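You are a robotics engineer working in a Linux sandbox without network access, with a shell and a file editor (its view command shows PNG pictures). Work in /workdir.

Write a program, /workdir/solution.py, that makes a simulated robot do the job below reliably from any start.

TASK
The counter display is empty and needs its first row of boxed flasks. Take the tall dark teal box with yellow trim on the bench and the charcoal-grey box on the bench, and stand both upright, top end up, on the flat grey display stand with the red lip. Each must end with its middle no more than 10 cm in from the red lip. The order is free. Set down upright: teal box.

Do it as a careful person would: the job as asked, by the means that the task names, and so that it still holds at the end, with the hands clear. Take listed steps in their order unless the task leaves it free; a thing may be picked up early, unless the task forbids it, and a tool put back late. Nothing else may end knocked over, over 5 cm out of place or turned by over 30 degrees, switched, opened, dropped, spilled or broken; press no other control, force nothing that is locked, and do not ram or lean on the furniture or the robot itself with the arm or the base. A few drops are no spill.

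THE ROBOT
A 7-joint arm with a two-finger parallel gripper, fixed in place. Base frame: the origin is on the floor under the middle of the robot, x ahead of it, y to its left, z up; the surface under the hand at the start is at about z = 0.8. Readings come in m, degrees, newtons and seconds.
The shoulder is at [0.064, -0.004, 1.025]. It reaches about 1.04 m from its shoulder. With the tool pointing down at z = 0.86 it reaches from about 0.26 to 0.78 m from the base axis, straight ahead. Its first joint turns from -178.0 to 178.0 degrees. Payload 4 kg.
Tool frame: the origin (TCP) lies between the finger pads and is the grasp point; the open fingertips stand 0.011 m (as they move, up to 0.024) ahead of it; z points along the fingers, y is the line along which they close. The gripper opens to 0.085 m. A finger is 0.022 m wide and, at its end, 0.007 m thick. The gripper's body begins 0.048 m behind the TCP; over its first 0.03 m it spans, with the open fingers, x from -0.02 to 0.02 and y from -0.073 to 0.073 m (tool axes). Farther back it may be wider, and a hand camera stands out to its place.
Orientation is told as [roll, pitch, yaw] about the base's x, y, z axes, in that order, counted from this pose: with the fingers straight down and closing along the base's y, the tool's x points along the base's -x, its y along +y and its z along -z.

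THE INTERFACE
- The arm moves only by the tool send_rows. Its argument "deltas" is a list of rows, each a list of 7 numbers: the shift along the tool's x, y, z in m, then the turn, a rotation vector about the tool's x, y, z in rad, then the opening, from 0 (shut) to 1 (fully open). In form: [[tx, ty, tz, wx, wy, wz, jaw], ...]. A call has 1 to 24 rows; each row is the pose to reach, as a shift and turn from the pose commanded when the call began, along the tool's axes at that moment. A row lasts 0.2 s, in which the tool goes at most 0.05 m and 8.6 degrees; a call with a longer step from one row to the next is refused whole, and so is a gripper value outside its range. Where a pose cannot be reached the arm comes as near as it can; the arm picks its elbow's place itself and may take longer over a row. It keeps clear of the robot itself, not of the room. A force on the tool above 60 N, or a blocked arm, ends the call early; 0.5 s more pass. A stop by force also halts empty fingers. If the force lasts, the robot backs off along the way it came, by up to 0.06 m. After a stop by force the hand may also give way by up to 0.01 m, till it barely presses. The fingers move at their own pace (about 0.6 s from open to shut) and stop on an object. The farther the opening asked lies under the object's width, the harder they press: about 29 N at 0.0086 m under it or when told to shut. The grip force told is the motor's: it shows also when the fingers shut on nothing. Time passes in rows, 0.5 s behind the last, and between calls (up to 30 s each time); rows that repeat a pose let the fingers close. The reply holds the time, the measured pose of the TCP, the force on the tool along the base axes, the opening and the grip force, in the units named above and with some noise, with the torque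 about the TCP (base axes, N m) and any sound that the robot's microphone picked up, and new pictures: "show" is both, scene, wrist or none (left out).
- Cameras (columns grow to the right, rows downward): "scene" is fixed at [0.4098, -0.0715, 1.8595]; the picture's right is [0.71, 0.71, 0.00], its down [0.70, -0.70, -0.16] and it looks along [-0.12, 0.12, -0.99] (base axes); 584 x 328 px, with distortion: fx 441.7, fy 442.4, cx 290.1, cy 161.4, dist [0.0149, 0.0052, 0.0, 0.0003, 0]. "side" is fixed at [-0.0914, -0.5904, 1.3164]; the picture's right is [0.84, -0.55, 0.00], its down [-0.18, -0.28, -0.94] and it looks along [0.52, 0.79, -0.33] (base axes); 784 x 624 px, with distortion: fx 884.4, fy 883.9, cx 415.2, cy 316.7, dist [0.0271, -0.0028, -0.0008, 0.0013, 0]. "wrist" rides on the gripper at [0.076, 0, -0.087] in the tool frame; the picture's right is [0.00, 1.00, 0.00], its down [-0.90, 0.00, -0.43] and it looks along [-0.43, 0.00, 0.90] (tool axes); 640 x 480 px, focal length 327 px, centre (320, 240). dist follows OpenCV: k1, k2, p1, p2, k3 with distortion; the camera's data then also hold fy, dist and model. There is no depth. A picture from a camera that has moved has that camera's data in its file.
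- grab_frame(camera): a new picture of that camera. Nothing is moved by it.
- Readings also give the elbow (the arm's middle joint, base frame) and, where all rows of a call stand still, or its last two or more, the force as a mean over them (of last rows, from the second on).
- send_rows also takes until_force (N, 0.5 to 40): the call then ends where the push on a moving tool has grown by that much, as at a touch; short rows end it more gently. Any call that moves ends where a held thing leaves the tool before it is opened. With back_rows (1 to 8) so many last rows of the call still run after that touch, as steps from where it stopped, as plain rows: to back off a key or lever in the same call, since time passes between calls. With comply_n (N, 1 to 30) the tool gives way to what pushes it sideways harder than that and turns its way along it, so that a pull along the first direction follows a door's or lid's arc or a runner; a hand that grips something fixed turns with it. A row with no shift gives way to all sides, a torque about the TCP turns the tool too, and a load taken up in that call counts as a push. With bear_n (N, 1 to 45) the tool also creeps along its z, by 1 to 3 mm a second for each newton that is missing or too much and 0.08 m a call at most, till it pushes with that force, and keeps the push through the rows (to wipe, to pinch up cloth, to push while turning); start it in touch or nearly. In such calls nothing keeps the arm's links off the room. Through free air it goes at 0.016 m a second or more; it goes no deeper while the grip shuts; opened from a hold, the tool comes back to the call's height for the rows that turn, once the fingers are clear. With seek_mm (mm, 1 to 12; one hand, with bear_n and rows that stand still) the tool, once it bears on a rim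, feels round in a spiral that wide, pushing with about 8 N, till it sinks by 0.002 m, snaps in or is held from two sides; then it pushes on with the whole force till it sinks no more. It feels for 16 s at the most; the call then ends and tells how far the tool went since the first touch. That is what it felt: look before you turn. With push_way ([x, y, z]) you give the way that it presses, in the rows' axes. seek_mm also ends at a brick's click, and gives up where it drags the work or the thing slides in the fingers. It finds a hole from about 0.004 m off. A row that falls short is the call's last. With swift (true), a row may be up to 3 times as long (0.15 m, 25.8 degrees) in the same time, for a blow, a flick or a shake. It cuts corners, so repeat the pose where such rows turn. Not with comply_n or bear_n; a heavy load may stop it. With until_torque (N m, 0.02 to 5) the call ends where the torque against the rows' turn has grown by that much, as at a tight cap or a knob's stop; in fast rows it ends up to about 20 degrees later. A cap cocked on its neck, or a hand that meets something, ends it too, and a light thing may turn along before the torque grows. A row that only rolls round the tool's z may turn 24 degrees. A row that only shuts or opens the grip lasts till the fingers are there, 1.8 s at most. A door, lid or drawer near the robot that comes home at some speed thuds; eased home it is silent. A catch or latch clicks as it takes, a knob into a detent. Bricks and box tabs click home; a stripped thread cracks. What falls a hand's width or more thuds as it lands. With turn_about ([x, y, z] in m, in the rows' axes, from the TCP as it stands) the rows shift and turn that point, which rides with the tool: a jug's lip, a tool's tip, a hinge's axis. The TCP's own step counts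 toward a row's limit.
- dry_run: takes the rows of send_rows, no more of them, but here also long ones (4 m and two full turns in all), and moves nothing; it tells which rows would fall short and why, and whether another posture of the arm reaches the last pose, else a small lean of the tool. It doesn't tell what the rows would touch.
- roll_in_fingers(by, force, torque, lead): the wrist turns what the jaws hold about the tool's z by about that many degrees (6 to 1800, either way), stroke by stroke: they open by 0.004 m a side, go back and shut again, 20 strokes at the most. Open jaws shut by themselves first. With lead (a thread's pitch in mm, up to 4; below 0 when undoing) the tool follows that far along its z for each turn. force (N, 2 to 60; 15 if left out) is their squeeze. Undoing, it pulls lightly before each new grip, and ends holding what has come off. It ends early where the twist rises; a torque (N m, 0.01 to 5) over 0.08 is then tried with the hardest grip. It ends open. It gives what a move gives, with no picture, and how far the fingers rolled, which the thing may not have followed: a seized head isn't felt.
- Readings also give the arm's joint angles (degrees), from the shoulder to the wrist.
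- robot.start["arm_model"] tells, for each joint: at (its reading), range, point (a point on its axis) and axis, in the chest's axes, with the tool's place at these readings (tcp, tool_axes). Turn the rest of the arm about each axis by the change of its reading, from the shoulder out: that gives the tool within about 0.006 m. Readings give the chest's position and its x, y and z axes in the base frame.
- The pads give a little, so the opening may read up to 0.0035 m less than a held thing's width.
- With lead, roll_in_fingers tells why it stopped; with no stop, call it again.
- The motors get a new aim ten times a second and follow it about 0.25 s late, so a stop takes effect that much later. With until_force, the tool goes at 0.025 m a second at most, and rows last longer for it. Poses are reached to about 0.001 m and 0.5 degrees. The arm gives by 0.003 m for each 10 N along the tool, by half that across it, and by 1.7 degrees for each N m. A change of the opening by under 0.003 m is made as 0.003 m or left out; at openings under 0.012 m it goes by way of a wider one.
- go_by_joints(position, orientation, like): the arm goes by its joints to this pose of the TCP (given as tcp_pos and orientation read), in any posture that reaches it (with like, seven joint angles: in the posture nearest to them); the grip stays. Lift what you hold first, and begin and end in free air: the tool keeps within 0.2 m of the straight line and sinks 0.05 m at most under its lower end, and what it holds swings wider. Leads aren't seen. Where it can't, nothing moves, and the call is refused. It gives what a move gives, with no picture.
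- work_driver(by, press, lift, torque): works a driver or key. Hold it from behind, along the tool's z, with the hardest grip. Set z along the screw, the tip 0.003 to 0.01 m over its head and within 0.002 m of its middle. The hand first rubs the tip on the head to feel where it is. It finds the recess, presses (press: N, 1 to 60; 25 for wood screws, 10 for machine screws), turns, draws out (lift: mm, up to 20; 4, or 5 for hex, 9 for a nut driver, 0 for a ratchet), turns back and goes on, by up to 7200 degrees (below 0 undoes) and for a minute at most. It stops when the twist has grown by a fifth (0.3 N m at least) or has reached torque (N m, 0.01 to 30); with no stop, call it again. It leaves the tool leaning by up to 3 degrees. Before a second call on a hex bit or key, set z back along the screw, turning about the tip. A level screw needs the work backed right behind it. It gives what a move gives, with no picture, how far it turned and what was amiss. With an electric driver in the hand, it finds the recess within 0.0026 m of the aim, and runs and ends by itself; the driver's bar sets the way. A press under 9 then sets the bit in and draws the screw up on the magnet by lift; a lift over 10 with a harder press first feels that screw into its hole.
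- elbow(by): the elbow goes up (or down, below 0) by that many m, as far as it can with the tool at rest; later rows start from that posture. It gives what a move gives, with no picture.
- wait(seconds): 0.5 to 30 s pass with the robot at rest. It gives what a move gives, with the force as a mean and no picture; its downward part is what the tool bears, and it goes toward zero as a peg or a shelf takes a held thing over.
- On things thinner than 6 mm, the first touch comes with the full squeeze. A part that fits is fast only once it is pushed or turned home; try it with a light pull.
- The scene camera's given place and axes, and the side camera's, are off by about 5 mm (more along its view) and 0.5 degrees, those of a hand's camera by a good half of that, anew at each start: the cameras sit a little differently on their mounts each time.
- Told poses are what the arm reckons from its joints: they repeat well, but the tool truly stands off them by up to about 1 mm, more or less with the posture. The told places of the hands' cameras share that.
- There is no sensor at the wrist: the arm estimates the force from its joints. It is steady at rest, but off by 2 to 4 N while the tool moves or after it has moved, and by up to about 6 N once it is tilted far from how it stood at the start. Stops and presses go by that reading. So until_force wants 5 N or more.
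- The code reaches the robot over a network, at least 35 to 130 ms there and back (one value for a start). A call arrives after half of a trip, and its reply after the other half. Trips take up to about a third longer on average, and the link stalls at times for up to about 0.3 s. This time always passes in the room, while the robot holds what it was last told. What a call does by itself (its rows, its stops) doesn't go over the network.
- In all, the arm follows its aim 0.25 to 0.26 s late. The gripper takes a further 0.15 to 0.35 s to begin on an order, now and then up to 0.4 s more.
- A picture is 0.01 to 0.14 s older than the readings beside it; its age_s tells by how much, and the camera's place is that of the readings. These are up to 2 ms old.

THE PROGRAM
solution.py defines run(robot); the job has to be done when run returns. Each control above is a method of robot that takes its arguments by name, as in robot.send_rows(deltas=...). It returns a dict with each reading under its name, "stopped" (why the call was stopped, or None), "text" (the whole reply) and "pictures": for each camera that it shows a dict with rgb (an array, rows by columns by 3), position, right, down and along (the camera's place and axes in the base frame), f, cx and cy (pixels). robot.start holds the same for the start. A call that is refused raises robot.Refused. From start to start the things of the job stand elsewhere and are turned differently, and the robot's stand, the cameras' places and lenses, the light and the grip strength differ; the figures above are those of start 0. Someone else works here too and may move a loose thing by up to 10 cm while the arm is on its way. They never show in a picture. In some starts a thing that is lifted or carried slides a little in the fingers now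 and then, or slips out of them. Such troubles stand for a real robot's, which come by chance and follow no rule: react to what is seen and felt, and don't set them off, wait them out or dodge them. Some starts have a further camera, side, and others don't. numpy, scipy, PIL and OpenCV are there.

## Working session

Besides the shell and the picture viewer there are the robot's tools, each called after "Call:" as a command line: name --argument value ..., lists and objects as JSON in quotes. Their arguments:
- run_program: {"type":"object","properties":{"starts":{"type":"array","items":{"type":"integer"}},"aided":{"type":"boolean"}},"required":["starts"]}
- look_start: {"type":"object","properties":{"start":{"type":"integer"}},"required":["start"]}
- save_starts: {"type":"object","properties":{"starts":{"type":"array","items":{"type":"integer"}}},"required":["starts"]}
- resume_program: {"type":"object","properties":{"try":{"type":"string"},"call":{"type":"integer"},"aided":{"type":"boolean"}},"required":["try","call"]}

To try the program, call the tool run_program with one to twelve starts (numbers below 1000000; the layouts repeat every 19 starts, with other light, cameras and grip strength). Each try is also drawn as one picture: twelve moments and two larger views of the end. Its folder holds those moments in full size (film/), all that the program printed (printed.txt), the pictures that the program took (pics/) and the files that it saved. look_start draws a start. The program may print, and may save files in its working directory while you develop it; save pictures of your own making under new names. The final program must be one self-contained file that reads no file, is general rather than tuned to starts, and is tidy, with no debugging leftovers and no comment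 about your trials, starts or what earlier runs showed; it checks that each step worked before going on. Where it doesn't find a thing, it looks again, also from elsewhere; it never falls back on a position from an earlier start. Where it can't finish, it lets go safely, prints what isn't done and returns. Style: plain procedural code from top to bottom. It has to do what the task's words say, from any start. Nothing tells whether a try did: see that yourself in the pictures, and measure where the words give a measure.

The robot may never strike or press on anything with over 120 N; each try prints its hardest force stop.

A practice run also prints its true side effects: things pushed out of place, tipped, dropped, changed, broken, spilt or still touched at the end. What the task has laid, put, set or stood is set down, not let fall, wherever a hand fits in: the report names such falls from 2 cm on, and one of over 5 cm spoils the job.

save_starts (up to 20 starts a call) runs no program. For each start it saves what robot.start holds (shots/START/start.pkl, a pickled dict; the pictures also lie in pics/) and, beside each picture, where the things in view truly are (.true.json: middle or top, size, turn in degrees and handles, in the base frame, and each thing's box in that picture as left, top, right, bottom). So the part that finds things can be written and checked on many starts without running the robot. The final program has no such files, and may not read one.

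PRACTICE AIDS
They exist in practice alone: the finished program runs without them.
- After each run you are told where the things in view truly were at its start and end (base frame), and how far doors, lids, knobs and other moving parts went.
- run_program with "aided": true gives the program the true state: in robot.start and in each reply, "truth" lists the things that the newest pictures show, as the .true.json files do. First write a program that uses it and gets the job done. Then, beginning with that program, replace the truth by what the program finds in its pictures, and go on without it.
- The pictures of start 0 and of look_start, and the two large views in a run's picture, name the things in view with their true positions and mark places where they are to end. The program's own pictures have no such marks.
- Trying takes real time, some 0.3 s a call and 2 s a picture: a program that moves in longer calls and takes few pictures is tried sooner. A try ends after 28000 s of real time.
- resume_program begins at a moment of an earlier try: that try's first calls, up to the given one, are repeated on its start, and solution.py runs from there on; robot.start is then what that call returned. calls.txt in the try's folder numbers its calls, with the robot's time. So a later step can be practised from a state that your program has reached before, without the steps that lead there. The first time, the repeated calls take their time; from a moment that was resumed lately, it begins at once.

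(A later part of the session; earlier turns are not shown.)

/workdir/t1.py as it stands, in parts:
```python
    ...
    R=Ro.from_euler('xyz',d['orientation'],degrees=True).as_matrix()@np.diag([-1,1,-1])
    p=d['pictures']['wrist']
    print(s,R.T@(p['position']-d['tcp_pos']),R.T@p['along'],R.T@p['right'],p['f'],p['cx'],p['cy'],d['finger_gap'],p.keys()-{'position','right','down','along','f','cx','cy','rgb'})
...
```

View /workdir/runs/002_start2/film.png

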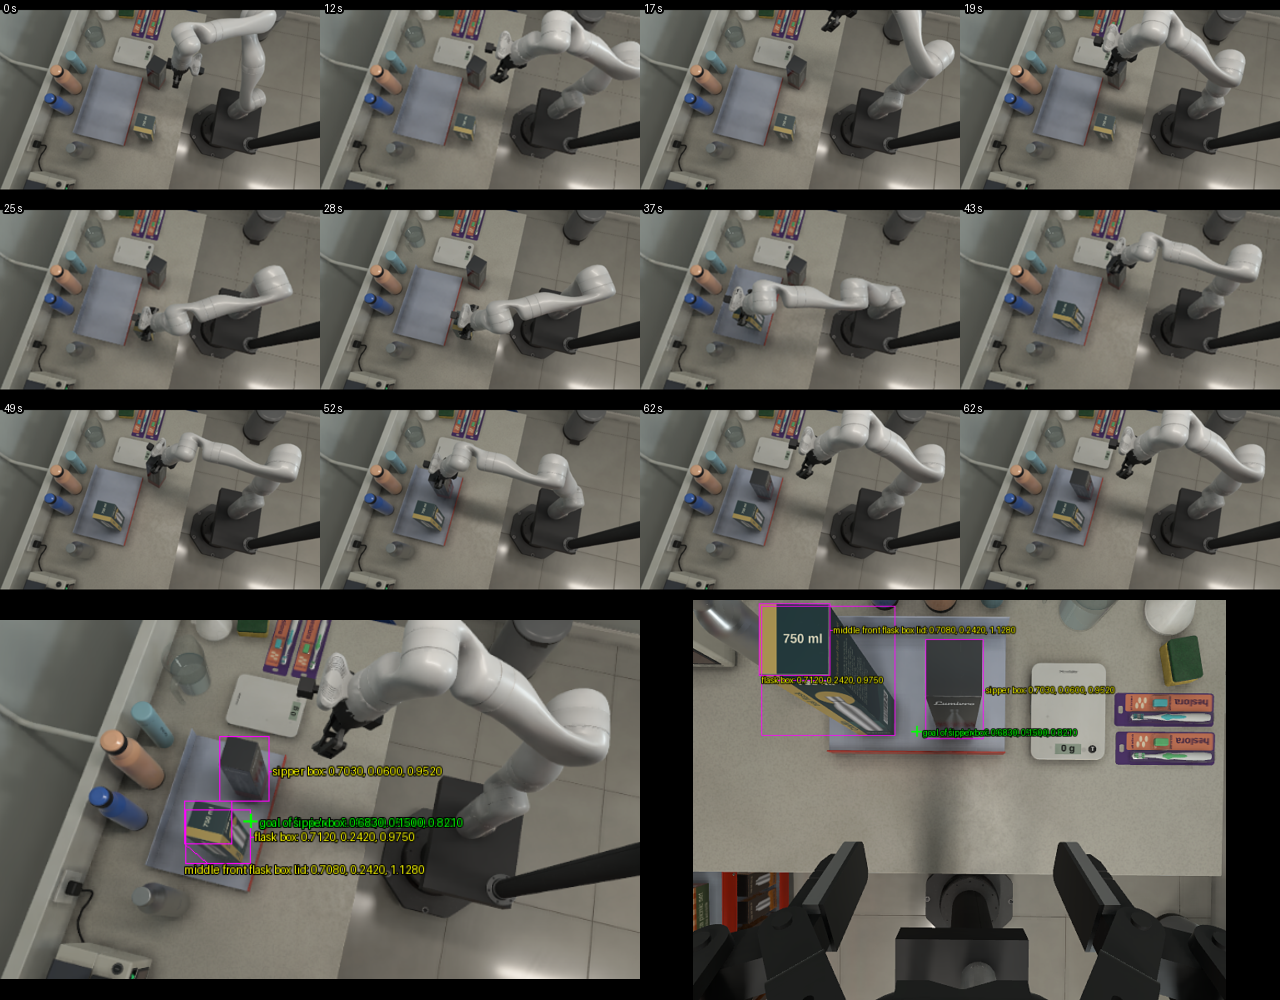

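```bash
cd /workdir; ls runs/002_start2 runs/002_start2/*/; grep -E '^(start|up|joints |survey|over|near|down|grip |lift|carry|lower|open|away|end)' runs/002_start2/printed.txt; cat runs/002_start2/calls.txt | head -40
```

```text
runs/002_start2:
calls.txt
film
film.png
log.pkl
pics
printed.txt
solution.py

runs/002_start2/film/:
00_0s.png
01_12s.png
02_17s.png
03_19s.png
04_25s.png
05_28s.png
06_37s.png
07_43s.png
08_49s.png
09_52s.png
10_62s.png
11_62s.png

runs/002_start2/pics/:
000_scene.json
000_scene.png
000_side.json
000_side.png
000_wrist.json
000_wrist.png
004_scene.json
004_scene.png
004_wrist.json
004_wrist.png
005_scene.json
005_scene.png
005_wrist.json
005_wrist.png
006_scene.json
006_scene.png
006_wrist.json
006_wrist.png
007_wrist.json
007_wrist.png
008_wrist.json
008_wrist.png
009_wrist.json
009_wrist.png
011_wrist.json
011_wrist.png
012_scene.json
012_scene.png
012_wrist.json
012_wrist.png
013_scene.json
013_scene.png
013_wrist.json
013_wrist.png
014_wrist.json
014_wrist.png
015_wrist.json
015_wrist.png
016_wrist.json
016_wrist.png
019_wrist.json
019_wrist.png
020_wrist.json
020_wrist.png
022_wrist.json
022_wrist.png
023_wrist.json
023_wrist.png
024_scene.json
024_scene.png
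024_wrist.json
024_wrist.png
025_scene.json
025_scene.png
025_wrist.json
025_wrist.png
026_wrist.json
026_wrist.png
027_wrist.json
027_wrist.png
028_wrist.json
028_wrist.png
031_scene.json
031_scene.png
031_wrist.json
031_wrist.png
start 0.0 [0.4357, 0.0152, 1.1528] [0.0, -0.1, -0.1] F [0.0, 0.0, 0.0] [0.0, 0.0, 0.0] gap 0.0852 0.0 [126.1, -34.0, 79.1, 79.2, 34.7, 105.0, 140.9] None
up 2.6 [0.4363, 0.0152, 1.2678] [0.1, 0.0, -0.1] F [0.6, -1.7, 0.0] [0.2, 0.07, 0.05] gap 0.0852 0.2 [148.9, -16.2, 130.2, 51.0, 13.8, 117.6, 168.8] None
joints 12.3 [0.4497, 0.05, 1.3294] [0.1, 25.2, 180.0] F [0.3, -1.5, 0.3] [0.07, -0.03, 0.26] gap 0.0852 0.1 [25.1, -1.1, 13.8, 59.6, 5.2, 96.7, -9.6] None
survey 14.2 [0.4496, 0.2206, 1.3305] [-0.2, 24.8, 179.9] F [1.2, -2.0, 0.5] [0.18, 0.08, 0.14] gap 0.0852 0.1 [40.7, 10.7, 1.1, 45.8, 15.6, 103.3, -33.4] None
survey 17.0 [0.4512, -0.1512, 1.3304] [0.1, 24.9, -179.8] F [0.6, 0.0, 0.5] [-0.23, 0.2, 0.24] gap 0.0852 0.0 [-1.7, 4.5, 33.9, 54.1, -16.8, 100.7, 29.0] None
survey 18.8 [0.5501, 0.0511, 1.3312] [0.3, 24.9, -179.9] F [0.8, -2.0, 1.2] [0.24, 0.2, 0.36] gap 0.0852 0.0 [22.9, 14.6, 26.1, 41.4, -6.7, 100.3, -1.5] None
over 20.7 [0.5306, 0.2504, 1.2206] [0.0, 25.2, 179.9] F [-0.4, -2.5, 1.4] [0.22, 0.07, 0.27] gap 0.0852 0.1 [48.1, 15.9, 18.1, 61.5, 8.1, 81.8, -31.4] None
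near 21.9 [0.5296, 0.2496, 1.136] [-0.2, 25.2, 179.9] F [1.0, -2.3, 2.6] [0.25, 0.19, 0.25] gap 0.0852 0.0 [48.8, 14.6, 17.2, 78.8, 9.8, 66.1, -35.3] None
down 24.8 [0.5302, 0.2498, 1.0806] [0.0, 24.6, 180.0] F [-0.6, -1.0, 1.1] [0.14, 0.04, 0.15] gap 0.0852 0.1 [48.5, 16.0, 16.8, 86.8, 10.2, 57.4, -37.1] None
grip 26.4 [0.5299, 0.2501, 1.0833] [-0.2, 24.5, 179.9] F [-0.8, -2.3, 3.7] [0.22, 0.06, 0.06] gap 0.0808 12.2 [48.4, 15.9, 16.8, 86.4, 10.0, 57.9, -37.0] None
joints allow a turn about the tool's z of: [190.0, -230.0]
lift 27.9 [0.5298, 0.2504, 1.1292] [-0.2, 25.0, 179.9] F [0.6, -1.0, -3.9] [0.03, 0.12, 0.08] gap 0.0792 8.1 [50.7, 14.9, 19.8, 79.8, 8.9, 65.0, -34.8] None
joints allow a turn about the tool's z of: [190.0, -220.0]
carry 31.1 [0.7029, 0.2407, 1.1331] [0.4, 25.4, -179.9] F [0.5, -0.2, -2.8] [-0.11, 0.13, -0.04] gap 0.0792 7.6 [32.1, 37.4, 17.9, 43.6, -2.1, 76.4, -19.9] None
joints allow a turn about the tool's z of: [170.0, -210.0]
lower 33.7 [0.7029, 0.2402, 1.1079] [-0.1, 25.2, 179.9] F [0.5, -1.1, -2.0] [0.19, 0.2, 0.18] gap 0.0792 6.8 [32.3, 36.8, 17.5, 49.1, -2.1, 71.5, -20.2] stopped in row 9: the force on the tool changed by as much as was asked; the commanded pose now lies on the row's line, as far along as the tool got
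joints allow a turn about the tool's z of: [170.0, -210.0]
open 35.8 [0.7027, 0.2403, 1.1063] [-0.1, 25.1, 179.9] F [0.5, -1.0, 0.4] [0.14, 0.19, 0.21] gap 0.0852 0.1 [32.4, 36.9, 17.5, 49.3, -2.1, 71.3, -20.2] None
away 37.3 [0.7032, 0.2402, 1.1705] [0.0, 24.7, -180.0] F [1.9, -1.2, 0.8] [0.03, 0.32, 0.2] gap 0.0852 0.2 [29.8, 40.0, 17.1, 31.1, -3.2, 86.6, -19.3] None
away 38.5 [0.6328, 0.2394, 1.2185] [0.3, 25.2, -179.8] F [1.8, 0.5, 0.9] [-0.14, 0.22, 0.1] gap 0.0852 0.0 [35.9, 29.5, 18.0, 41.2, 0.7, 87.1, -21.7] None
over 41.4 [0.5514, -0.0519, 1.2201] [-0.2, 24.7, 162.1] F [-0.4, -1.2, -0.1] [-0.06, 0.02, 0.22] gap 0.0852 0.1 [18.3, 8.0, 25.3, 71.6, 1.4, 76.8, -11.8] None
near 42.9 [0.5504, -0.0514, 1.0903] [0.1, 25.2, 162.1] F [1.0, -1.3, 0.9] [0.17, 0.14, 0.14] gap 0.0852 0.0 [18.5, 8.0, 23.8, 95.7, 3.3, 52.5, -15.0] None
down 45.7 [0.5502, -0.0528, 1.0344] [0.1, 25.2, 162.1] F [-0.6, -1.7, 2.0] [0.15, 0.05, 0.41] gap 0.0852 0.1 [17.5, 10.6, 23.3, 103.4, 2.3, 42.4, -14.7] None
grip 47.3 [0.5508, -0.0527, 1.0379] [0.1, 25.3, 162.1] F [-1.4, -1.8, 6.2] [0.2, 0.05, 0.2] gap 0.0744 9.0 [17.6, 10.4, 23.4, 103.0, 2.5, 42.9, -14.8] None
joints allow a turn about the tool's z of: [220.0, -200.0]
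lift 48.8 [0.5489, -0.0518, 1.0813] [-0.4, 24.9, 161.9] F [-0.1, -0.3, -3.5] [-0.19, -0.07, 0.07] gap 0.074 7.5 [17.5, 8.2, 23.2, 96.9, 2.6, 51.3, -14.4] None
joints allow a turn about the tool's z of: [220.0, -190.0]
carry 51.6 [0.7044, 0.0598, 1.0843] [0.2, 24.8, 179.9] F [1.6, -0.3, -3.2] [0.04, 0.0, 0.14] gap 0.074 7.3 [16.7, 29.4, 18.2, 66.2, -8.5, 60.9, -0.3] None
joints allow a turn about the tool's z of: [200.0, -200.0]
lower 54.0 [0.7032, 0.0593, 1.0596] [0.2, 24.7, 179.9] F [2.0, -0.7, -1.5] [0.05, 0.14, 0.29] gap 0.0744 7.6 [16.7, 29.7, 17.8, 70.3, -8.6, 56.6, -0.1] stopped in row 9: the force on the tool changed by as much as was asked; the commanded pose now lies on the row's line, as far along as the tool got
joints allow a turn about the tool's z of: [200.0, -210.0]
open 56.2 [0.7033, 0.0594, 1.0598] [0.2, 24.8, 179.9] F [2.2, -0.7, 0.8] [-0.01, 0.17, 0.22] gap 0.0852 0.1 [16.7, 29.7, 17.8, 70.3, -8.6, 56.5, -0.1] None
away 58.1 [0.7027, 0.0588, 1.17] [0.1, 25.3, 179.9] F [-0.7, -0.2, -0.2] [-0.13, 0.01, 0.09] gap 0.0852 0.2 [14.9, 29.3, 17.9, 50.8, -8.3, 75.7, -1.1] None
away 59.3 [0.6324, 0.0603, 1.2203] [-0.3, 25.0, -179.9] F [1.6, -2.0, 0.0] [0.12, -0.01, 0.23] gap 0.0852 0.1 [17.8, 19.6, 17.8, 56.2, -5.4, 80.0, -2.4] None
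end 61.7 [0.5014, 0.0492, 1.3306] [-0.3, 24.9, -179.9] F [1.7, -1.3, -1.0] [0.08, 0.19, 0.16] gap 0.0852 0.0 [21.4, 6.5, 16.7, 51.3, 0.0, 97.7, -5.1] None
1 2.6 s send_rows
2 12.3 s go_by_joints
3 14.2 s send_rows
4 17.0 s send_rows
5 18.8 s send_rows
6 20.7 s send_rows
7 21.9 s send_rows
8 24.8 s send_rows
9 26.4 s send_rows
10 27.9 s send_rows
11 31.1 s send_rows
12 33.7 s send_rows
13 35.8 s send_rows
14 37.3 s send_rows
15 38.5 s send_rows
16 41.4 s send_rows
17 42.9 s send_rows
18 45.7 s send_rows
19 47.3 s send_rows
20 48.8 s send_rows
21 51.6 s send_rows
22 54.0 s send_rows
23 56.2 s send_rows
24 58.1 s send_rows
25 59.3 s send_rows
26 61.7 s send_rows
```

```bash
cd /workdir; cat > wm.py <<'E'
import pickle,sys,numpy as np,cv2
L=pickle.load(open(sys.argv[1]+'/log.pkl','rb')); cam=sys.argv[2]; W=int(sys.argv[3]); nc=int(sys.argv[4])
sel=list(map(int,sys.argv[5:]))
ims=[]
for i,d in enumerate(L):
    if cam not in d['pictures'] or (sel and i not in sel): continue
    im=d['pictures'][cam]['rgb'][:,:,::-1]
    im=cv2.resize(im,(W,int(W*im.shape[0]/im.shape[1])),interpolation=cv2.INTER_AREA).copy()
    im=(255*(im/255)**0.75).astype(np.uint8)
    cv2.putText(im,f"{i} {d['tag']} {d['time_s']}",(5,22),0,0.7,(0,255,255),2)
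    ims.append(im)
while len(ims)%nc: ims.append(ims[0]*0)
cv2.imwrite('v/a.png',np.vstack([np.hstack(ims[i:i+nc]) for i in range(0,len(ims),nc)]))
E
python3 wm.py runs/002_start2 wrist 400 5; python3 -c "
import pickle
L=pickle.load(open('runs/002_start2/log.pkl','rb'))
for d in L:
    T=d['truth']; T=T['things'] if isinstance(T,dict) else T
    print(d['tag'],d['tcp_pos'],[(t['name'][:6],t['centre'],t['yaw'],t['tilt']) for t in T if t['name'] in('flask box','sipper box','counter display stand')])
print(L[1]['truth'])
"
```

```text
start [0.4357, 0.0152, 1.1528] [('flask ', [0.53, 0.25, 0.953], -90.0, 0), ('sipper', [0.55, -0.052, 0.93], -18.0, 0)]
survey [0.4496, 0.2206, 1.3305] [('flask ', [0.53, 0.25, 0.953], -90.0, 0), ('sipper', [0.55, -0.052, 0.93], -18.0, 0)]
survey [0.4512, -0.1512, 1.3304] [('flask ', [0.53, 0.25, 0.953], -90.0, 0), ('sipper', [0.55, -0.052, 0.93], -18.0, 0)]
survey [0.5501, 0.0511, 1.3312] [('flask ', [0.53, 0.25, 0.953], -90.0, 0), ('sipper', [0.55, -0.052, 0.93], -18.0, 0)]
over [0.5306, 0.2504, 1.2206] [('flask ', [0.53, 0.25, 0.953], -90.0, 0), ('sipper', [0.55, -0.052, 0.93], -18.0, 0)]
near [0.5296, 0.2496, 1.136] [('flask ', [0.53, 0.25, 0.953], -90.0, 0), ('sipper', [0.55, -0.052, 0.93], -18.0, 0), ('counte', [0.77, 0.15, 0.836], -90.0, 0)]
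down [0.5302, 0.2498, 1.0806] [('flask ', [0.53, 0.25, 0.953], -90.0, 0), ('sipper', [0.55, -0.052, 0.93], -18.0, 0), ('counte', [0.77, 0.15, 0.836], -90.0, 0)]
grip [0.5299, 0.2501, 1.0833] [('flask ', [0.53, 0.251, 0.953], -90.0, 0), ('sipper', [0.55, -0.052, 0.93], -18.0, 0), ('counte', [0.77, 0.15, 0.836], -90.0, 0)]
lift [0.5298, 0.2504, 1.1292] [('flask ', [0.533, 0.251, 0.998], -90.0, 1), ('sipper', [0.55, -0.052, 0.93], -18.0, 0), ('counte', [0.77, 0.15, 0.836], -90.0, 0)]
carry [0.7029, 0.2407, 1.1331] [('flask ', [0.707, 0.241, 1.001], -90.0, 2), ('sipper', [0.55, -0.052, 0.93], -18.0, 0), ('counte', [0.77, 0.15, 0.836], -90.0, 0)]
lower [0.7029, 0.2402, 1.1079] [('flask ', [0.707, 0.241, 0.976], -90.0, 2), ('sipper', [0.55, -0.052, 0.93], -18.0, 0), ('counte', [0.77, 0.15, 0.836], -90.0, 0)]
open [0.7027, 0.2403, 1.1063] [('flask ', [0.712, 0.242, 0.975], -90.0, 0), ('sipper', [0.55, -0.052, 0.93], -18.0, 0), ('counte', [0.77, 0.15, 0.836], -90.0, 0)]
away [0.7032, 0.2402, 1.1705] [('flask ', [0.712, 0.242, 0.975], -90.0, 0), ('sipper', [0.55, -0.052, 0.93], -18.0, 0), ('counte', [0.77, 0.15, 0.836], -90.0, 0)]
over [0.5514, -0.0519, 1.2201] [('flask ', [0.712, 0.242, 0.975], -90.0, 0), ('sipper', [0.55, -0.052, 0.93], -18.0, 0)]
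near [0.5504, -0.0514, 1.0903] [('flask ', [0.712, 0.242, 0.975], -90.0, 0), ('sipper', [0.55, -0.052, 0.93], -18.0, 0), ('counte', [0.77, 0.15, 0.836], -90.0, 0)]
down [0.5502, -0.0528, 1.0344] [('flask ', [0.712, 0.242, 0.975], -90.0, 0), ('sipper', [0.55, -0.052, 0.93], -18.0, 0), ('counte', [0.77, 0.15, 0.836], -90.0, 0)]
grip [0.5508, -0.0527, 1.0379] [('flask ', [0.712, 0.242, 0.975], -90.0, 0), ('sipper', [0.551, -0.052, 0.93], -18.0, 0), ('counte', [0.77, 0.15, 0.836], -90.0, 0)]
lift [0.5489, -0.0518, 1.0813] [('flask ', [0.712, 0.242, 0.975], -90.0, 0), ('sipper', [0.549, -0.05, 0.973], -18.0, 0), ('counte', [0.77, 0.15, 0.836], -90.0, 0)]
carry [0.7044, 0.0598, 1.0843] [('flask ', [0.712, 0.242, 0.975], -90.0, 0), ('sipper', [0.704, 0.061, 0.976], 0.0, 0), ('counte', [0.77, 0.15, 0.836], -90.0, 0)]
lower [0.7032, 0.0593, 1.0596] [('flask ', [0.712, 0.242, 0.975], -90.0, 0), ('sipper', [0.702, 0.06, 0.952], 0.0, 0), ('counte', [0.77, 0.15, 0.836], -90.0, 0)]
open [0.7033, 0.0594, 1.0598] [('flask ', [0.712, 0.242, 0.975], -90.0, 0), ('sipper', [0.703, 0.06, 0.952], 0.0, 0), ('counte', [0.77, 0.15, 0.836], -90.0, 0)]
away [0.7027, 0.0588, 1.17] [('flask ', [0.712, 0.242, 0.975], -90.0, 0), ('sipper', [0.703, 0.06, 0.952], 0.0, 0), ('counte', [0.77, 0.15, 0.836], -90.0, 0)]
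end [0.5014, 0.0492, 1.3306] [('flask ', [0.712, 0.242, 0.975], -90.0, 0), ('sipper', [0.703, 0.06, 0.952], 0.0, 0)]
[{'name': 'flask box', 'centre': [0.53, 0.25, 0.953], 'size': [0.08, 0.08, 0.306], 'yaw': -90.0, 'tilt': 0, 'foot_top_z': [0.8, 1.106]}, {'name': 'front of the counter display stand', 'top': [0.683, 0.15, 0.821], 'size': [0.094, 0.38], 'yaw': 0.0}, {'name': 'sipper box', 'centre': [0.55, -0.052, 0.93], 'size': [0.075, 0.075, 0.26], 'yaw': -18.0, 'tilt': 0, 'foot_top_z': [0.8, 1.06]}, {'name': 'middle front flask box lid', 'centre': [0.526, 0.25, 1.106], 'handles': [[0.49, 0.25, 1.107]], 'moves': 'turns', 'axis': [0.0, 1.0, 0.0], 'pivot': [0.57, 0.25, 1.107], 'now': -0.0, 'shut_open': [0.0, 170.0]}]
```

View /workdir/v/a.png

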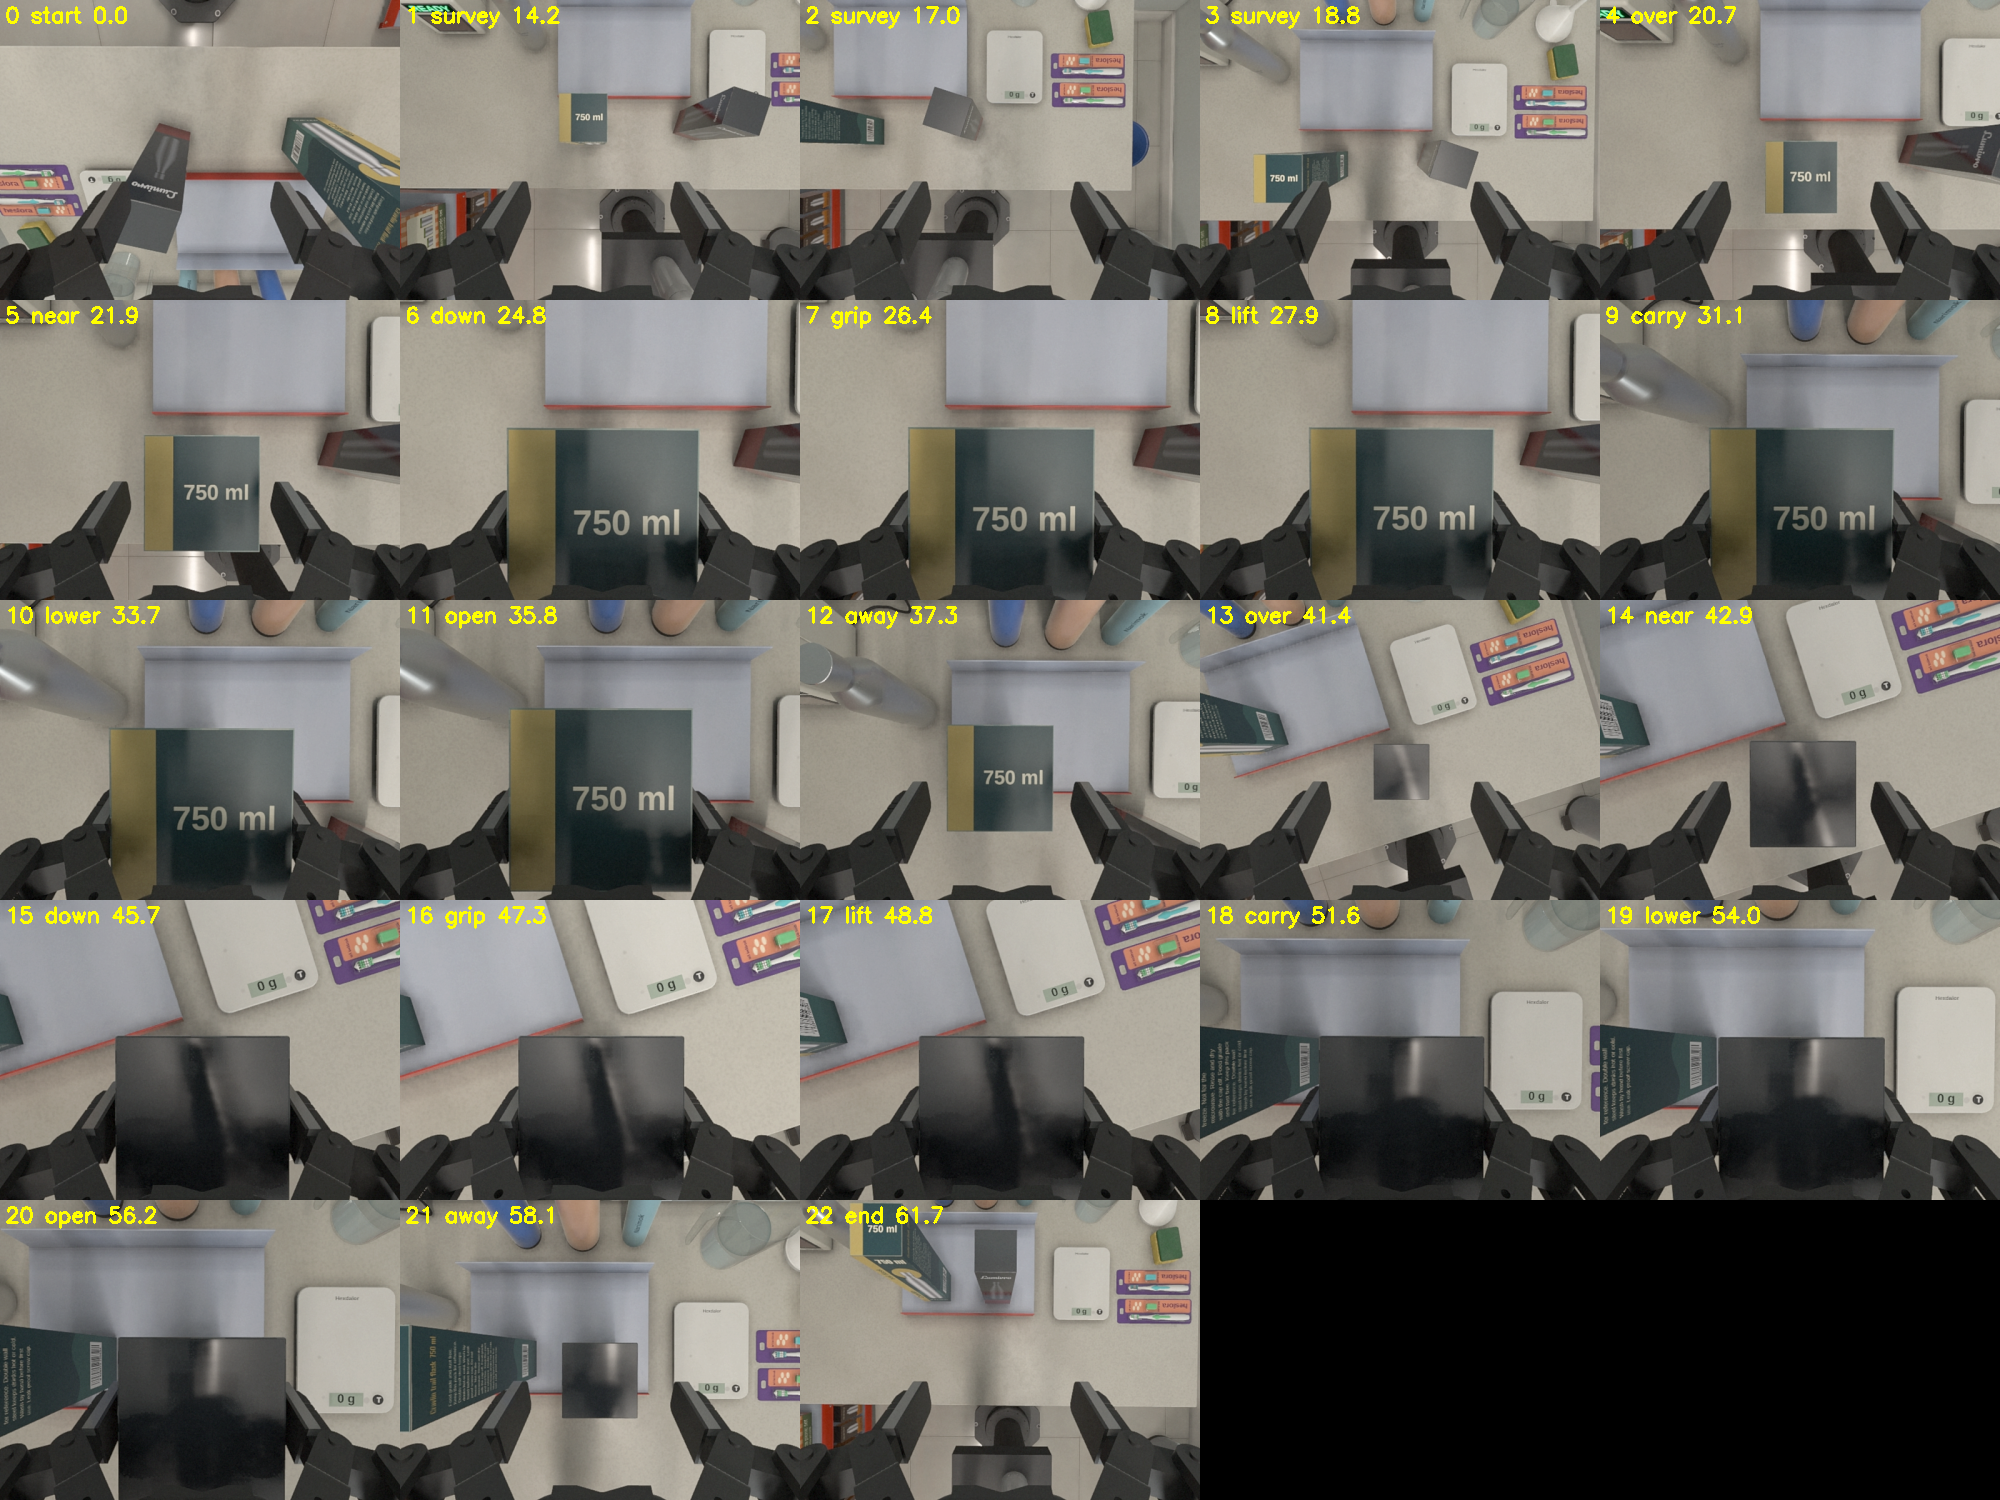

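```bash
cd /workdir; cat > solution.py <<'E'
import pickle
import numpy as np
from scipy.spatial.transform import Rotation as Rot
np.set_printoptions(precision=4, suppress=True)
S = {}
LOG = []
T = {}
OUT = []

def tool_axes(heading, tilt):
    return (Rot.from_euler('z', heading, degrees=True) * Rot.from_euler('y', -tilt, degrees=True)).as_matrix() @ np.diag([1., -1, -1])

def pose(r):
    return np.array(r['tcp_pos']), Rot.from_euler('xyz', r['orientation'], degrees=True).as_matrix() @ np.diag([-1., 1, -1])

def note(tag, r):
    S['r'] = r
    if r['stopped'] or 'cmd' not in S:
        S['cmd'] = pose(r)
    for t in r.get('truth') or []:
        T[t['name']] = t
    extra = [l for l in r['text'].split('\n') if l.split(':')[0] not in ('time_s','tcp_pos','orientation','wrist_force','moment','finger_gap','grip_force','joint angles','elbow','chest position','chest axes',"joints allow a turn about the tool's z of")]
    OUT.append(' '.join(map(str, [tag, r['time_s'], r['tcp_pos'], 'err', np.round(1000 * (pose(r)[0] - S['cmd'][0]), 1), r['orientation'], 'F', r['wrist_force'], 'gap', r['finger_gap'], r['grip_force'], np.round(r['joint angles']).astype(int), extra,
        [(T[n]['centre'], T[n]['yaw'], T[n]['tilt']) for n in ('flask box', 'sipper box') if n in T] if r.get('pictures') else ''])))
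    if r.get('pictures'):
        LOG.append(dict(r, tag=tag))
    return r

def move(robot, tag, p, R=None, jaw=1.0, step=0.04, turn=7.0, show='none', **kw):
    while True:
        p0, R0 = S['cmd']
        R1 = R0 if R is None else R
        d = R0.T @ (np.array(p) - p0)
        w = Rot.from_matrix(R0.T @ R1).as_rotvec()
        n = max(1, int(np.ceil(max(np.linalg.norm(d) / step, np.degrees(np.linalg.norm(w)) / turn))))
        rows = [[*(d * k / n), *(w * k / n), jaw] for k in range(1, min(n, 24) + 1)]
        S['cmd'] = (p0 + R0 @ rows[-1][:3], R0 @ Rot.from_rotvec(rows[-1][3:6]).as_matrix())
        r = note(tag, robot.send_rows(deltas=rows, show=show if n <= 24 else 'none', **kw))
        if n <= 24 or r['stopped']:
            return r

def run(robot):
    try:
        job(robot)
    finally:
        pickle.dump(LOG, open('log.pkl', 'wb'))
        open('out.txt', 'w').write('\n'.join(OUT) + '\n')

def job(robot):
    r = note('start', robot.start)
    p, R = pose(r)
    move(robot, 'up', [p[0], p[1], 1.25])
    R = tool_axes(0, 25)
    e = Rot.from_matrix(R @ np.diag([-1., 1, -1])).as_euler('xyz', degrees=True)
    S['cmd'] = (np.array([0.43, -0.1, 1.33]), R)
    r = note('joints', robot.go_by_joints(position=[0.43, -0.1, 1.33], orientation=list(e), like=[-12, 0, 0, 60, 0, 95, 12]))
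    move(robot, 'survey', [0.43, -0.1, 1.33], R, show='both')
    move(robot, 'survey', [0.43, 0.2, 1.33], R, show='both')
    for name, dy in (('flask box', 0.09), ('sipper box', -0.09)):
        for k in range(3):
            b = T[name]
            c = np.array(b['centre']); top = b['foot_top_z'][1]; wd = b['size'][0]
            h = (b['yaw'] + 45) % 90 - 45
            R = tool_axes(h, 25)
            c[:2] += 0.004 * np.array([np.cos(np.radians(h)), np.sin(np.radians(h))])
            move(robot, 'over', [c[0], c[1], 1.20], R, show='wrist')
            if np.linalg.norm(np.subtract(T[name]['centre'], b['centre'])) > 0.002: continue
            move(robot, 'near', [c[0], c[1], top + 0.03], R, show='wrist')
            if np.linalg.norm(np.subtract(T[name]['centre'], b['centre'])) < 0.002: break
            move(robot, 'up', [c[0], c[1], 1.20], R)
        st = T['front of the counter display stand']['top']
        move(robot, 'down', [c[0], c[1], top - 0.028], R, step=0.01, until_force=8)
        jaw = (wd - 0.009) / 0.085
        r = move(robot, 'grip', S['cmd'][0], jaw=jaw, show='wrist')
        r = move(robot, 'lift', [c[0], c[1], top + 0.022], R, jaw=jaw, step=0.015, show='wrist')
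        R = tool_axes(0, 25)
        r = move(robot, 'carry', [st[0] + 0.024, st[1] + dy, top + 0.022], R, jaw=jaw, step=0.02, show='wrist')
        if r['stopped'] or r['grip_force'] < 3 or r['finger_gap'] < wd - 0.006:
            note('lost', robot.wait(seconds=2))
            note('lost', robot.send_rows(deltas=[[0,0,0,0,0,0,jaw]], show='both'))
            return
        r = move(robot, 'lower', [st[0] + 0.024, st[1] + dy, top - 0.02], R, jaw=jaw, step=0.004, until_force=6)
        r = move(robot, 'open', S['cmd'][0])
        move(robot, 'away', [st[0] + 0.02, st[1] + dy, 1.17], R, step=0.02, show='wrist')
        move(robot, 'away', [st[0] - 0.05, st[1] + dy, 1.22], R)
    move(robot, 'end', [0.58, st[1], 1.30], R, show='wrist')
E
```

```text
(no output)
```

Call:
run_program --starts '[0,1,3,4,5,6,7,8,9,10,11,12]' --aided true

```text
start 0: the program ran to its end; ended at 52 s after 25 calls; force stops 0; side effects: none; picture: runs/003_start0/film.png
truly, at the start (base frame, m): flask box middle [0.43, 0.2, 0.953], turned -90.0 degrees; front of the counter display stand top [0.583, 0.1, 0.821], turned 0.0 degrees; sipper box middle [0.291, -0.09, 0.93], turned -135.0 degrees; middle front flask box lid middle [0.426, 0.2, 1.106], turned to -0.0 degrees (shut 0.0, open 170.0); flask cap middle [0.715, 0.375, 1.069], turned -90.0 degrees; steel flask middle [0.715, 0.375, 0.939], turned -90.0 degrees
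truly, at the end (base frame, m): flask box middle [0.609, 0.191, 0.975], turned -90.0 degrees; front of the counter display stand top [0.583, 0.1, 0.821], turned 0.0 degrees; sipper box middle [0.603, 0.008, 0.952], turned -90.0 degrees; middle front flask box lid middle [0.605, 0.191, 1.128], turned to -0.0 degrees (shut 0.0, open 170.0); flask cap middle [0.715, 0.375, 1.069], turned -90.0 degrees; bottle cap middle [0.9, 0.05, 1.075], turned -90.0 degrees; bottle cap middle [0.9, 0.18, 1.04], turned -90.0 degrees
truly, parts that move: middle front flask box lid turns from 0 (shut) to 170 (open) degrees: -0 at the start, -0 to -0 on the way, -0 at the end; print key slides from 0 (shut) to 2 (open) mm: -0 at the start, -0 to -0 on the way, -0 at the end; kitchen scale tare button slides from 0 (shut) to 2 (open) mm: -0 at the start, -0 to -0 on the way, -0 at the end

start 1: the program ran to its end; ended at 47 s after 22 calls; force stops 0; side effects: none; picture: runs/003_start1/film.png
truly, at the start (base frame, m): flask box middle [0.48, 0.25, 0.953], turned -90.0 degrees; front of the counter display stand top [0.633, 0.15, 0.821], turned 0.0 degrees; sipper box middle [0.335, -0.108, 0.93], turned -177.0 degrees; kitchen scale tare button middle [0.594, -0.25, 0.819], slid to -0.0 (shut 0.0, open 0.002); toothbrush pack middle [0.6, -0.429, 0.807], turned 0.0 degrees; kitchen scale middle [0.68, -0.195, 0.809], turned -90.0 degrees
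truly, at the end (base frame, m): flask box middle [0.662, 0.24, 0.975], turned -90.0 degrees; front of the counter display stand top [0.633, 0.15, 0.821], turned 0.0 degrees; sipper box middle [0.508, -0.013, 0.93], turned -178.0 degrees; middle front flask box lid middle [0.658, 0.24, 1.128], turned to -0.0 degrees (shut 0.0, open 170.0); counter display stand middle [0.72, 0.15, 0.836], turned -90.0 degrees; kitchen scale middle [0.68, -0.195, 0.809], turned -90.0 degrees; kitchen scale tare button middle [0.594, -0.25, 0.819], slid to -0.0 (shut 0.0, open 0.002); bottle cap middle [0.95, 0.1, 1.075], turned -90.0 degrees; tumbler lid middle [0.95, -0.02, 0.985], turned -90.0 degrees; insulated bottle middle [0.95, 0.1, 0.937], turned -90.0 degrees; travel tumbler middle [0.95, -0.02, 0.897], turned -90.0 degrees; bottle cap middle [0.95, 0.23, 1.04], turned -90.0 degrees
truly, parts that move: kitchen scale tare button slides from 0 (shut) to 2 (open) mm: -0 at the start, -0 to -0 on the way, -0 at the end; middle front flask box lid turns from 0 (shut) to 170 (open) degrees: -0 at the start, -0 to 0.1 on the way, -0 at the end

start 3: the program ran to its end; ended at 49 s after 25 calls; force stops 0; side effects: none; picture: runs/003_start3/film.png
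truly, at the start (base frame, m): flask box middle [0.48, 0.2, 0.953], turned -90.0 degrees; front of the counter display stand top [0.633, 0.1, 0.821], turned 0.0 degrees; sipper box middle [0.45, -0.128, 0.93], turned -78.0 degrees; middle front flask box lid middle [0.476, 0.2, 1.106], turned to -0.0 degrees (shut 0.0, open 170.0)
truly, at the end (base frame, m): flask box middle [0.656, 0.19, 0.975], turned -90.0 degrees; front of the counter display stand top [0.633, 0.1, 0.821], turned 0.0 degrees; sipper box middle [0.653, 0.011, 0.952], turned -90.0 degrees; middle front flask box lid middle [0.652, 0.19, 1.128], turned to -0.0 degrees (shut 0.0, open 170.0); flask cap middle [0.765, 0.375, 1.069], turned -90.0 degrees; bottle cap middle [0.95, 0.05, 1.075], turned -90.0 degrees
truly, parts that move: middle front flask box lid turns from 0 (shut) to 170 (open) degrees: -0 at the start, -0 to 0.2 on the way, -0 at the end; kitchen scale tare button slides from 0 (shut) to 2 (open) mm: -0 at the start, -0 to -0 on the way, -0 at the end

start 4: the program ran to its end; ended at 52 s after 25 calls; force stops 0; side effects: none; picture: runs/003_start4/film.png
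truly, at the start (base frame, m): flask box middle [0.43, 0.2, 0.953], turned -90.0 degrees; front of the counter display stand top [0.583, 0.1, 0.821], turned 0.0 degrees; sipper box middle [0.304, 0.182, 0.93], turned 49.0 degrees; middle front flask box lid middle [0.426, 0.2, 1.106], turned to -0.0 degrees (shut 0.0, open 170.0)
truly, at the end (base frame, m): flask box middle [0.609, 0.189, 0.975], turned -90.0 degrees; front of the counter display stand top [0.583, 0.1, 0.821], turned 0.0 degrees; sipper box middle [0.604, 0.006, 0.952], turned 90.0 degrees; middle front flask box lid middle [0.605, 0.189, 1.128], turned to -0.0 degrees (shut 0.0, open 170.0); flask cap middle [0.715, 0.375, 1.069], turned -90.0 degrees; bottle cap middle [0.9, 0.05, 1.075], turned -90.0 degrees; bottle cap middle [0.9, 0.18, 1.04], turned -90.0 degrees
truly, parts that move: middle front flask box lid turns from 0 (shut) to 170 (open) degrees: -0 at the start, -0 to -0 on the way, -0 at the end; print key slides from 0 (shut) to 2 (open) mm: -0 at the start, -0 to -0 on the way, -0 at the end; kitchen scale tare button slides from 0 (shut) to 2 (open) mm: -0 at the start, -0 to -0 on the way, -0 at the end

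start 5: the program ran to its end; ended at 27 s after 12 calls; force stops 0; side effects: none; picture: runs/003_start5/film.png
truly, at the start (base frame, m): flask box middle [0.48, 0.2, 0.953], turned -90.0 degrees; front of the counter display stand top [0.633, 0.1, 0.821], turned 0.0 degrees; sipper box middle [0.37, -0.176, 0.93], turned 170.0 degrees; middle front flask box lid middle [0.476, 0.2, 1.106], turned to -0.0 degrees (shut 0.0, open 170.0); flask cap middle [0.765, 0.375, 1.069], turned -90.0 degrees; steel flask middle [0.765, 0.375, 0.939], turned -90.0 degrees; counter display stand middle [0.72, 0.1, 0.836], turned -90.0 degrees
truly, at the end (base frame, m): flask box middle [0.484, 0.198, 0.953], turned -92.0 degrees; front of the counter display stand top [0.633, 0.1, 0.821], turned 0.0 degrees; sipper box middle [0.37, -0.176, 0.93], turned 170.0 degrees; middle front flask box lid middle [0.48, 0.198, 1.106], turned to 0.0 degrees (shut 0.0, open 170.0); flask cap middle [0.765, 0.375, 1.069], turned -90.0 degrees; steel flask middle [0.765, 0.375, 0.939], turned -90.0 degrees; counter display stand middle [0.72, 0.1, 0.836], turned -90.0 degrees; insulated bottle middle [0.95, 0.18, 0.92], turned -90.0 degrees; insulated bottle middle [0.95, 0.05, 0.937], turned -90.0 degrees; tumbler lid middle [0.95, -0.07, 0.985], turned -90.0 degrees
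truly, parts that move: middle front flask box lid turns from 0 (shut) to 170 (open) degrees: -0 at the start, -0 to -0 on the way, 0 at the end

start 6: the program ran to its end; ended at 44 s after 22 calls; force stops 0; side effects: upper box is still touched; picture: runs/003_start6/film.png
truly, at the start (base frame, m): flask box middle [0.43, 0.25, 0.953], turned -90.0 degrees; front of the counter display stand top [0.583, 0.15, 0.821], turned 0.0 degrees; sipper box middle [0.395, 0.017, 0.93], turned -26.0 degrees; middle front flask box lid middle [0.426, 0.25, 1.106], turned to -0.0 degrees (shut 0.0, open 170.0); flask cap middle [0.715, 0.425, 1.069], turned -90.0 degrees
truly, at the end (base frame, m): flask box middle [0.611, 0.24, 0.975], turned -90.0 degrees; front of the counter display stand top [0.583, 0.15, 0.821], turned 0.0 degrees; sipper box middle [0.608, 0.061, 0.952], turned 0.0 degrees; middle front flask box lid middle [0.607, 0.24, 1.128], turned to -0.0 degrees (shut 0.0, open 170.0); counter display stand middle [0.67, 0.15, 0.836], turned -90.0 degrees; bottle cap middle [0.9, 0.1, 1.075], turned -90.0 degrees; tumbler lid middle [0.9, -0.02, 0.985], turned -90.0 degrees; insulated bottle middle [0.9, 0.1, 0.937], turned -90.0 degrees; travel tumbler middle [0.9, -0.02, 0.897], turned -90.0 degrees; kitchen scale middle [0.63, -0.195, 0.809], turned -90.0 degrees; flask cap middle [0.715, 0.425, 1.069], turned -90.0 degrees; insulated bottle middle [0.9, 0.23, 0.92], turned -90.0 degrees; kitchen scale tare button middle [0.544, -0.25, 0.819], slid to -0.0 (shut 0.0, open 0.002); steel flask middle [0.715, 0.425, 0.939], turned -90.0 degrees; measuring jug middle [0.87, -0.21, 0.872], turned 90.0 degrees
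truly, parts that move: middle front flask box lid turns from 0 (shut) to 170 (open) degrees: -0 at the start, -0 to -0 on the way, -0 at the end; kitchen scale tare button slides from 0 (shut) to 2 (open) mm: -0 at the start, -0 to -0 on the way, -0 at the end

start 7: the program ran to its end; ended at 50 s after 25 calls; force stops 0; side effects: none; picture: runs/003_start7/film.png
truly, at the start (base frame, m): flask box middle [0.43, 0.25, 0.953], turned -90.0 degrees; front of the counter display stand top [0.583, 0.15, 0.821], turned 0.0 degrees; sipper box middle [0.434, -0.099, 0.93], turned 79.0 degrees; middle front flask box lid middle [0.426, 0.25, 1.106], turned to -0.0 degrees (shut 0.0, open 170.0)
truly, at the end (base frame, m): flask box middle [0.61, 0.24, 0.975], turned -90.0 degrees; front of the counter display stand top [0.583, 0.15, 0.821], turned 0.0 degrees; sipper box middle [0.601, 0.06, 0.952], turned 90.0 degrees; middle front flask box lid middle [0.606, 0.24, 1.128], turned to -0.0 degrees (shut 0.0, open 170.0); flask cap middle [0.715, 0.425, 1.069], turned -90.0 degrees; bottle cap middle [0.9, 0.23, 1.04], turned -90.0 degrees
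truly, parts that move: middle front flask box lid turns from 0 (shut) to 170 (open) degrees: -0 at the start, -0 to -0 on the way, -0 at the end; kitchen scale tare button slides from 0 (shut) to 2 (open) mm: -0 at the start, -0 to -0 on the way, -0 at the end

start 8: the program ran to its end; ended at 49 s after 25 calls; force stops 0; side effects: none; picture: runs/003_start8/film.png
truly, at the start (base frame, m): flask box middle [0.43, 0.15, 0.953], turned -90.0 degrees; front of the counter display stand top [0.583, 0.05, 0.821], turned 0.0 degrees; sipper box middle [0.397, -0.151, 0.93], turned -150.0 degrees; middle front flask box lid middle [0.426, 0.15, 1.106], turned to -0.0 degrees (shut 0.0, open 170.0); flask cap middle [0.715, 0.325, 1.069], turned -90.0 degrees
truly, at the end (base frame, m): flask box middle [0.611, 0.14, 0.975], turned -90.0 degrees; front of the counter display stand top [0.583, 0.05, 0.821], turned 0.0 degrees; sipper box middle [0.603, -0.038, 0.952], turned 180.0 degrees; middle front flask box lid middle [0.607, 0.14, 1.128], turned to -0.0 degrees (shut 0.0, open 170.0); flask cap middle [0.715, 0.325, 1.069], turned -90.0 degrees; bottle cap middle [0.9, 0.0, 1.075], turned -90.0 degrees; bottle cap middle [0.9, 0.13, 1.04], turned -90.0 degrees
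truly, parts that move: middle front flask box lid turns from 0 (shut) to 170 (open) degrees: -0 at the start, -0 to -0 on the way, -0 at the end; print key slides from 0 (shut) to 2 (open) mm: -0 at the start, -0 to -0 on the way, -0 at the end; kitchen scale tare button slides from 0 (shut) to 2 (open) mm: -0 at the start, -0 to -0 on the way, -0 at the end

start 9: the program ran to its end; ended at 52 s after 25 calls; force stops 0; side effects: upper box tipped; upper box was dropped, not set down; sipper box was let fall 6 cm into its place; picture: runs/003_start9/film.png
truly, at the start (base frame, m): flask box middle [0.53, 0.15, 0.953], turned -90.0 degrees; front of the counter display stand top [0.683, 0.05, 0.821], turned 0.0 degrees; sipper box middle [0.534, -0.082, 0.93], turned 81.0 degrees; middle front flask box lid middle [0.526, 0.15, 1.106], turned to -0.0 degrees (shut 0.0, open 170.0); flask cap middle [0.815, 0.325, 1.069], turned -90.0 degrees
truly, at the end (base frame, m): flask box middle [0.71, 0.142, 0.975], turned -90.0 degrees; front of the counter display stand top [0.683, 0.05, 0.821], turned 0.0 degrees; sipper box middle [0.688, -0.037, 0.868], turned 90.0 degrees; middle front flask box lid middle [0.706, 0.142, 1.128], turned to -0.0 degrees (shut 0.0, open 170.0); flask cap middle [0.815, 0.325, 1.069], turned -90.0 degrees
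truly, parts that move: middle front flask box lid turns from 0 (shut) to 170 (open) degrees: -0 at the start, -0 to -0 on the way, -0 at the end; kitchen scale tare button slides from 0 (shut) to 2 (open) mm: -0 at the start, -0 to -0 on the way, -0 at the end

start 10: the program ran to its end; ended at 49 s after 25 calls; force stops 0; side effects: box tipped; flask tipped; picture: runs/003_start10/film.png
truly, at the start (base frame, m): flask box middle [0.48, 0.25, 0.953], turned -90.0 degrees; front of the counter display stand top [0.633, 0.15, 0.821], turned 0.0 degrees; sipper box middle [0.374, 0.235, 0.93], turned -173.0 degrees; middle front flask box lid middle [0.476, 0.25, 1.106], turned to -0.0 degrees (shut 0.0, open 170.0)
truly, at the end (base frame, m): flask box middle [0.696, 0.228, 0.869], turned -83.0 degrees; front of the counter display stand top [0.633, 0.15, 0.821], turned 0.0 degrees; sipper box middle [0.626, 0.063, 0.952], turned 180.0 degrees; flask cap middle [0.765, 0.425, 1.069], turned -90.0 degrees; bottle cap middle [0.95, 0.1, 1.075], turned -90.0 degrees
truly, parts that move: middle front flask box lid turns from 0 (shut) to 170 (open) degrees: -0 at the start, -0 to 0.4 on the way, -0 at the end; print key slides from 0 (shut) to 2 (open) mm: -0 at the start, -0 to -0 on the way, -0 at the end; kitchen scale tare button slides from 0 (shut) to 2 (open) mm: -0 at the start, -0 to -0 on the way, -0 at the end

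start 11: the program ran to its end; ended at 55 s after 25 calls; force stops 0; side effects: none; picture: runs/003_start11/film.png
truly, at the start (base frame, m): flask box middle [0.48, 0.15, 0.953], turned -90.0 degrees; front of the counter display stand top [0.633, 0.05, 0.821], turned 0.0 degrees; sipper box middle [0.383, -0.118, 0.93], turned 78.0 degrees; middle front flask box lid middle [0.476, 0.15, 1.106], turned to -0.0 degrees (shut 0.0, open 170.0)
truly, at the end (base frame, m): flask box middle [0.662, 0.14, 0.975], turned -90.0 degrees; front of the counter display stand top [0.633, 0.05, 0.821], turned 0.0 degrees; sipper box middle [0.652, -0.039, 0.952], turned 90.0 degrees; middle front flask box lid middle [0.658, 0.14, 1.128], turned to -0.0 degrees (shut 0.0, open 170.0); flask cap middle [0.765, 0.325, 1.069], turned -90.0 degrees
truly, parts that move: middle front flask box lid turns from 0 (shut) to 170 (open) degrees: -0 at the start, -0 to -0 on the way, -0 at the end; kitchen scale tare button slides from 0 (shut) to 2 (open) mm: -0 at the start, -0 to -0 on the way, -0 at the end

start 12: the program ran to its end; ended at 51 s after 25 calls; force stops 0; side effects: none; picture: runs/003_start12/film.png
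truly, at the start (base frame, m): flask box middle [0.43, 0.2, 0.953], turned -90.0 degrees; front of the counter display stand top [0.583, 0.1, 0.821], turned 0.0 degrees; sipper box middle [0.403, -0.16, 0.93], turned 79.0 degrees; middle front flask box lid middle [0.426, 0.2, 1.106], turned to -0.0 degrees (shut 0.0, open 170.0)
truly, at the end (base frame, m): flask box middle [0.611, 0.19, 0.975], turned -90.0 degrees; front of the counter display stand top [0.583, 0.1, 0.821], turned 0.0 degrees; sipper box middle [0.603, 0.01, 0.952], turned 90.0 degrees; middle front flask box lid middle [0.607, 0.19, 1.128], turned to -0.0 degrees (shut 0.0, open 170.0); flask cap middle [0.715, 0.375, 1.069], turned -90.0 degrees; bottle cap middle [0.9, 0.18, 1.04], turned -90.0 degrees
truly, parts that move: middle front flask box lid turns from 0 (shut) to 170 (open) degrees: -0 at the start, -0 to -0 on the way, -0 at the end; kitchen scale tare button slides from 0 (shut) to 2 (open) mm: -0 at the start, -0 to -0 on the way, -0 at the end
```

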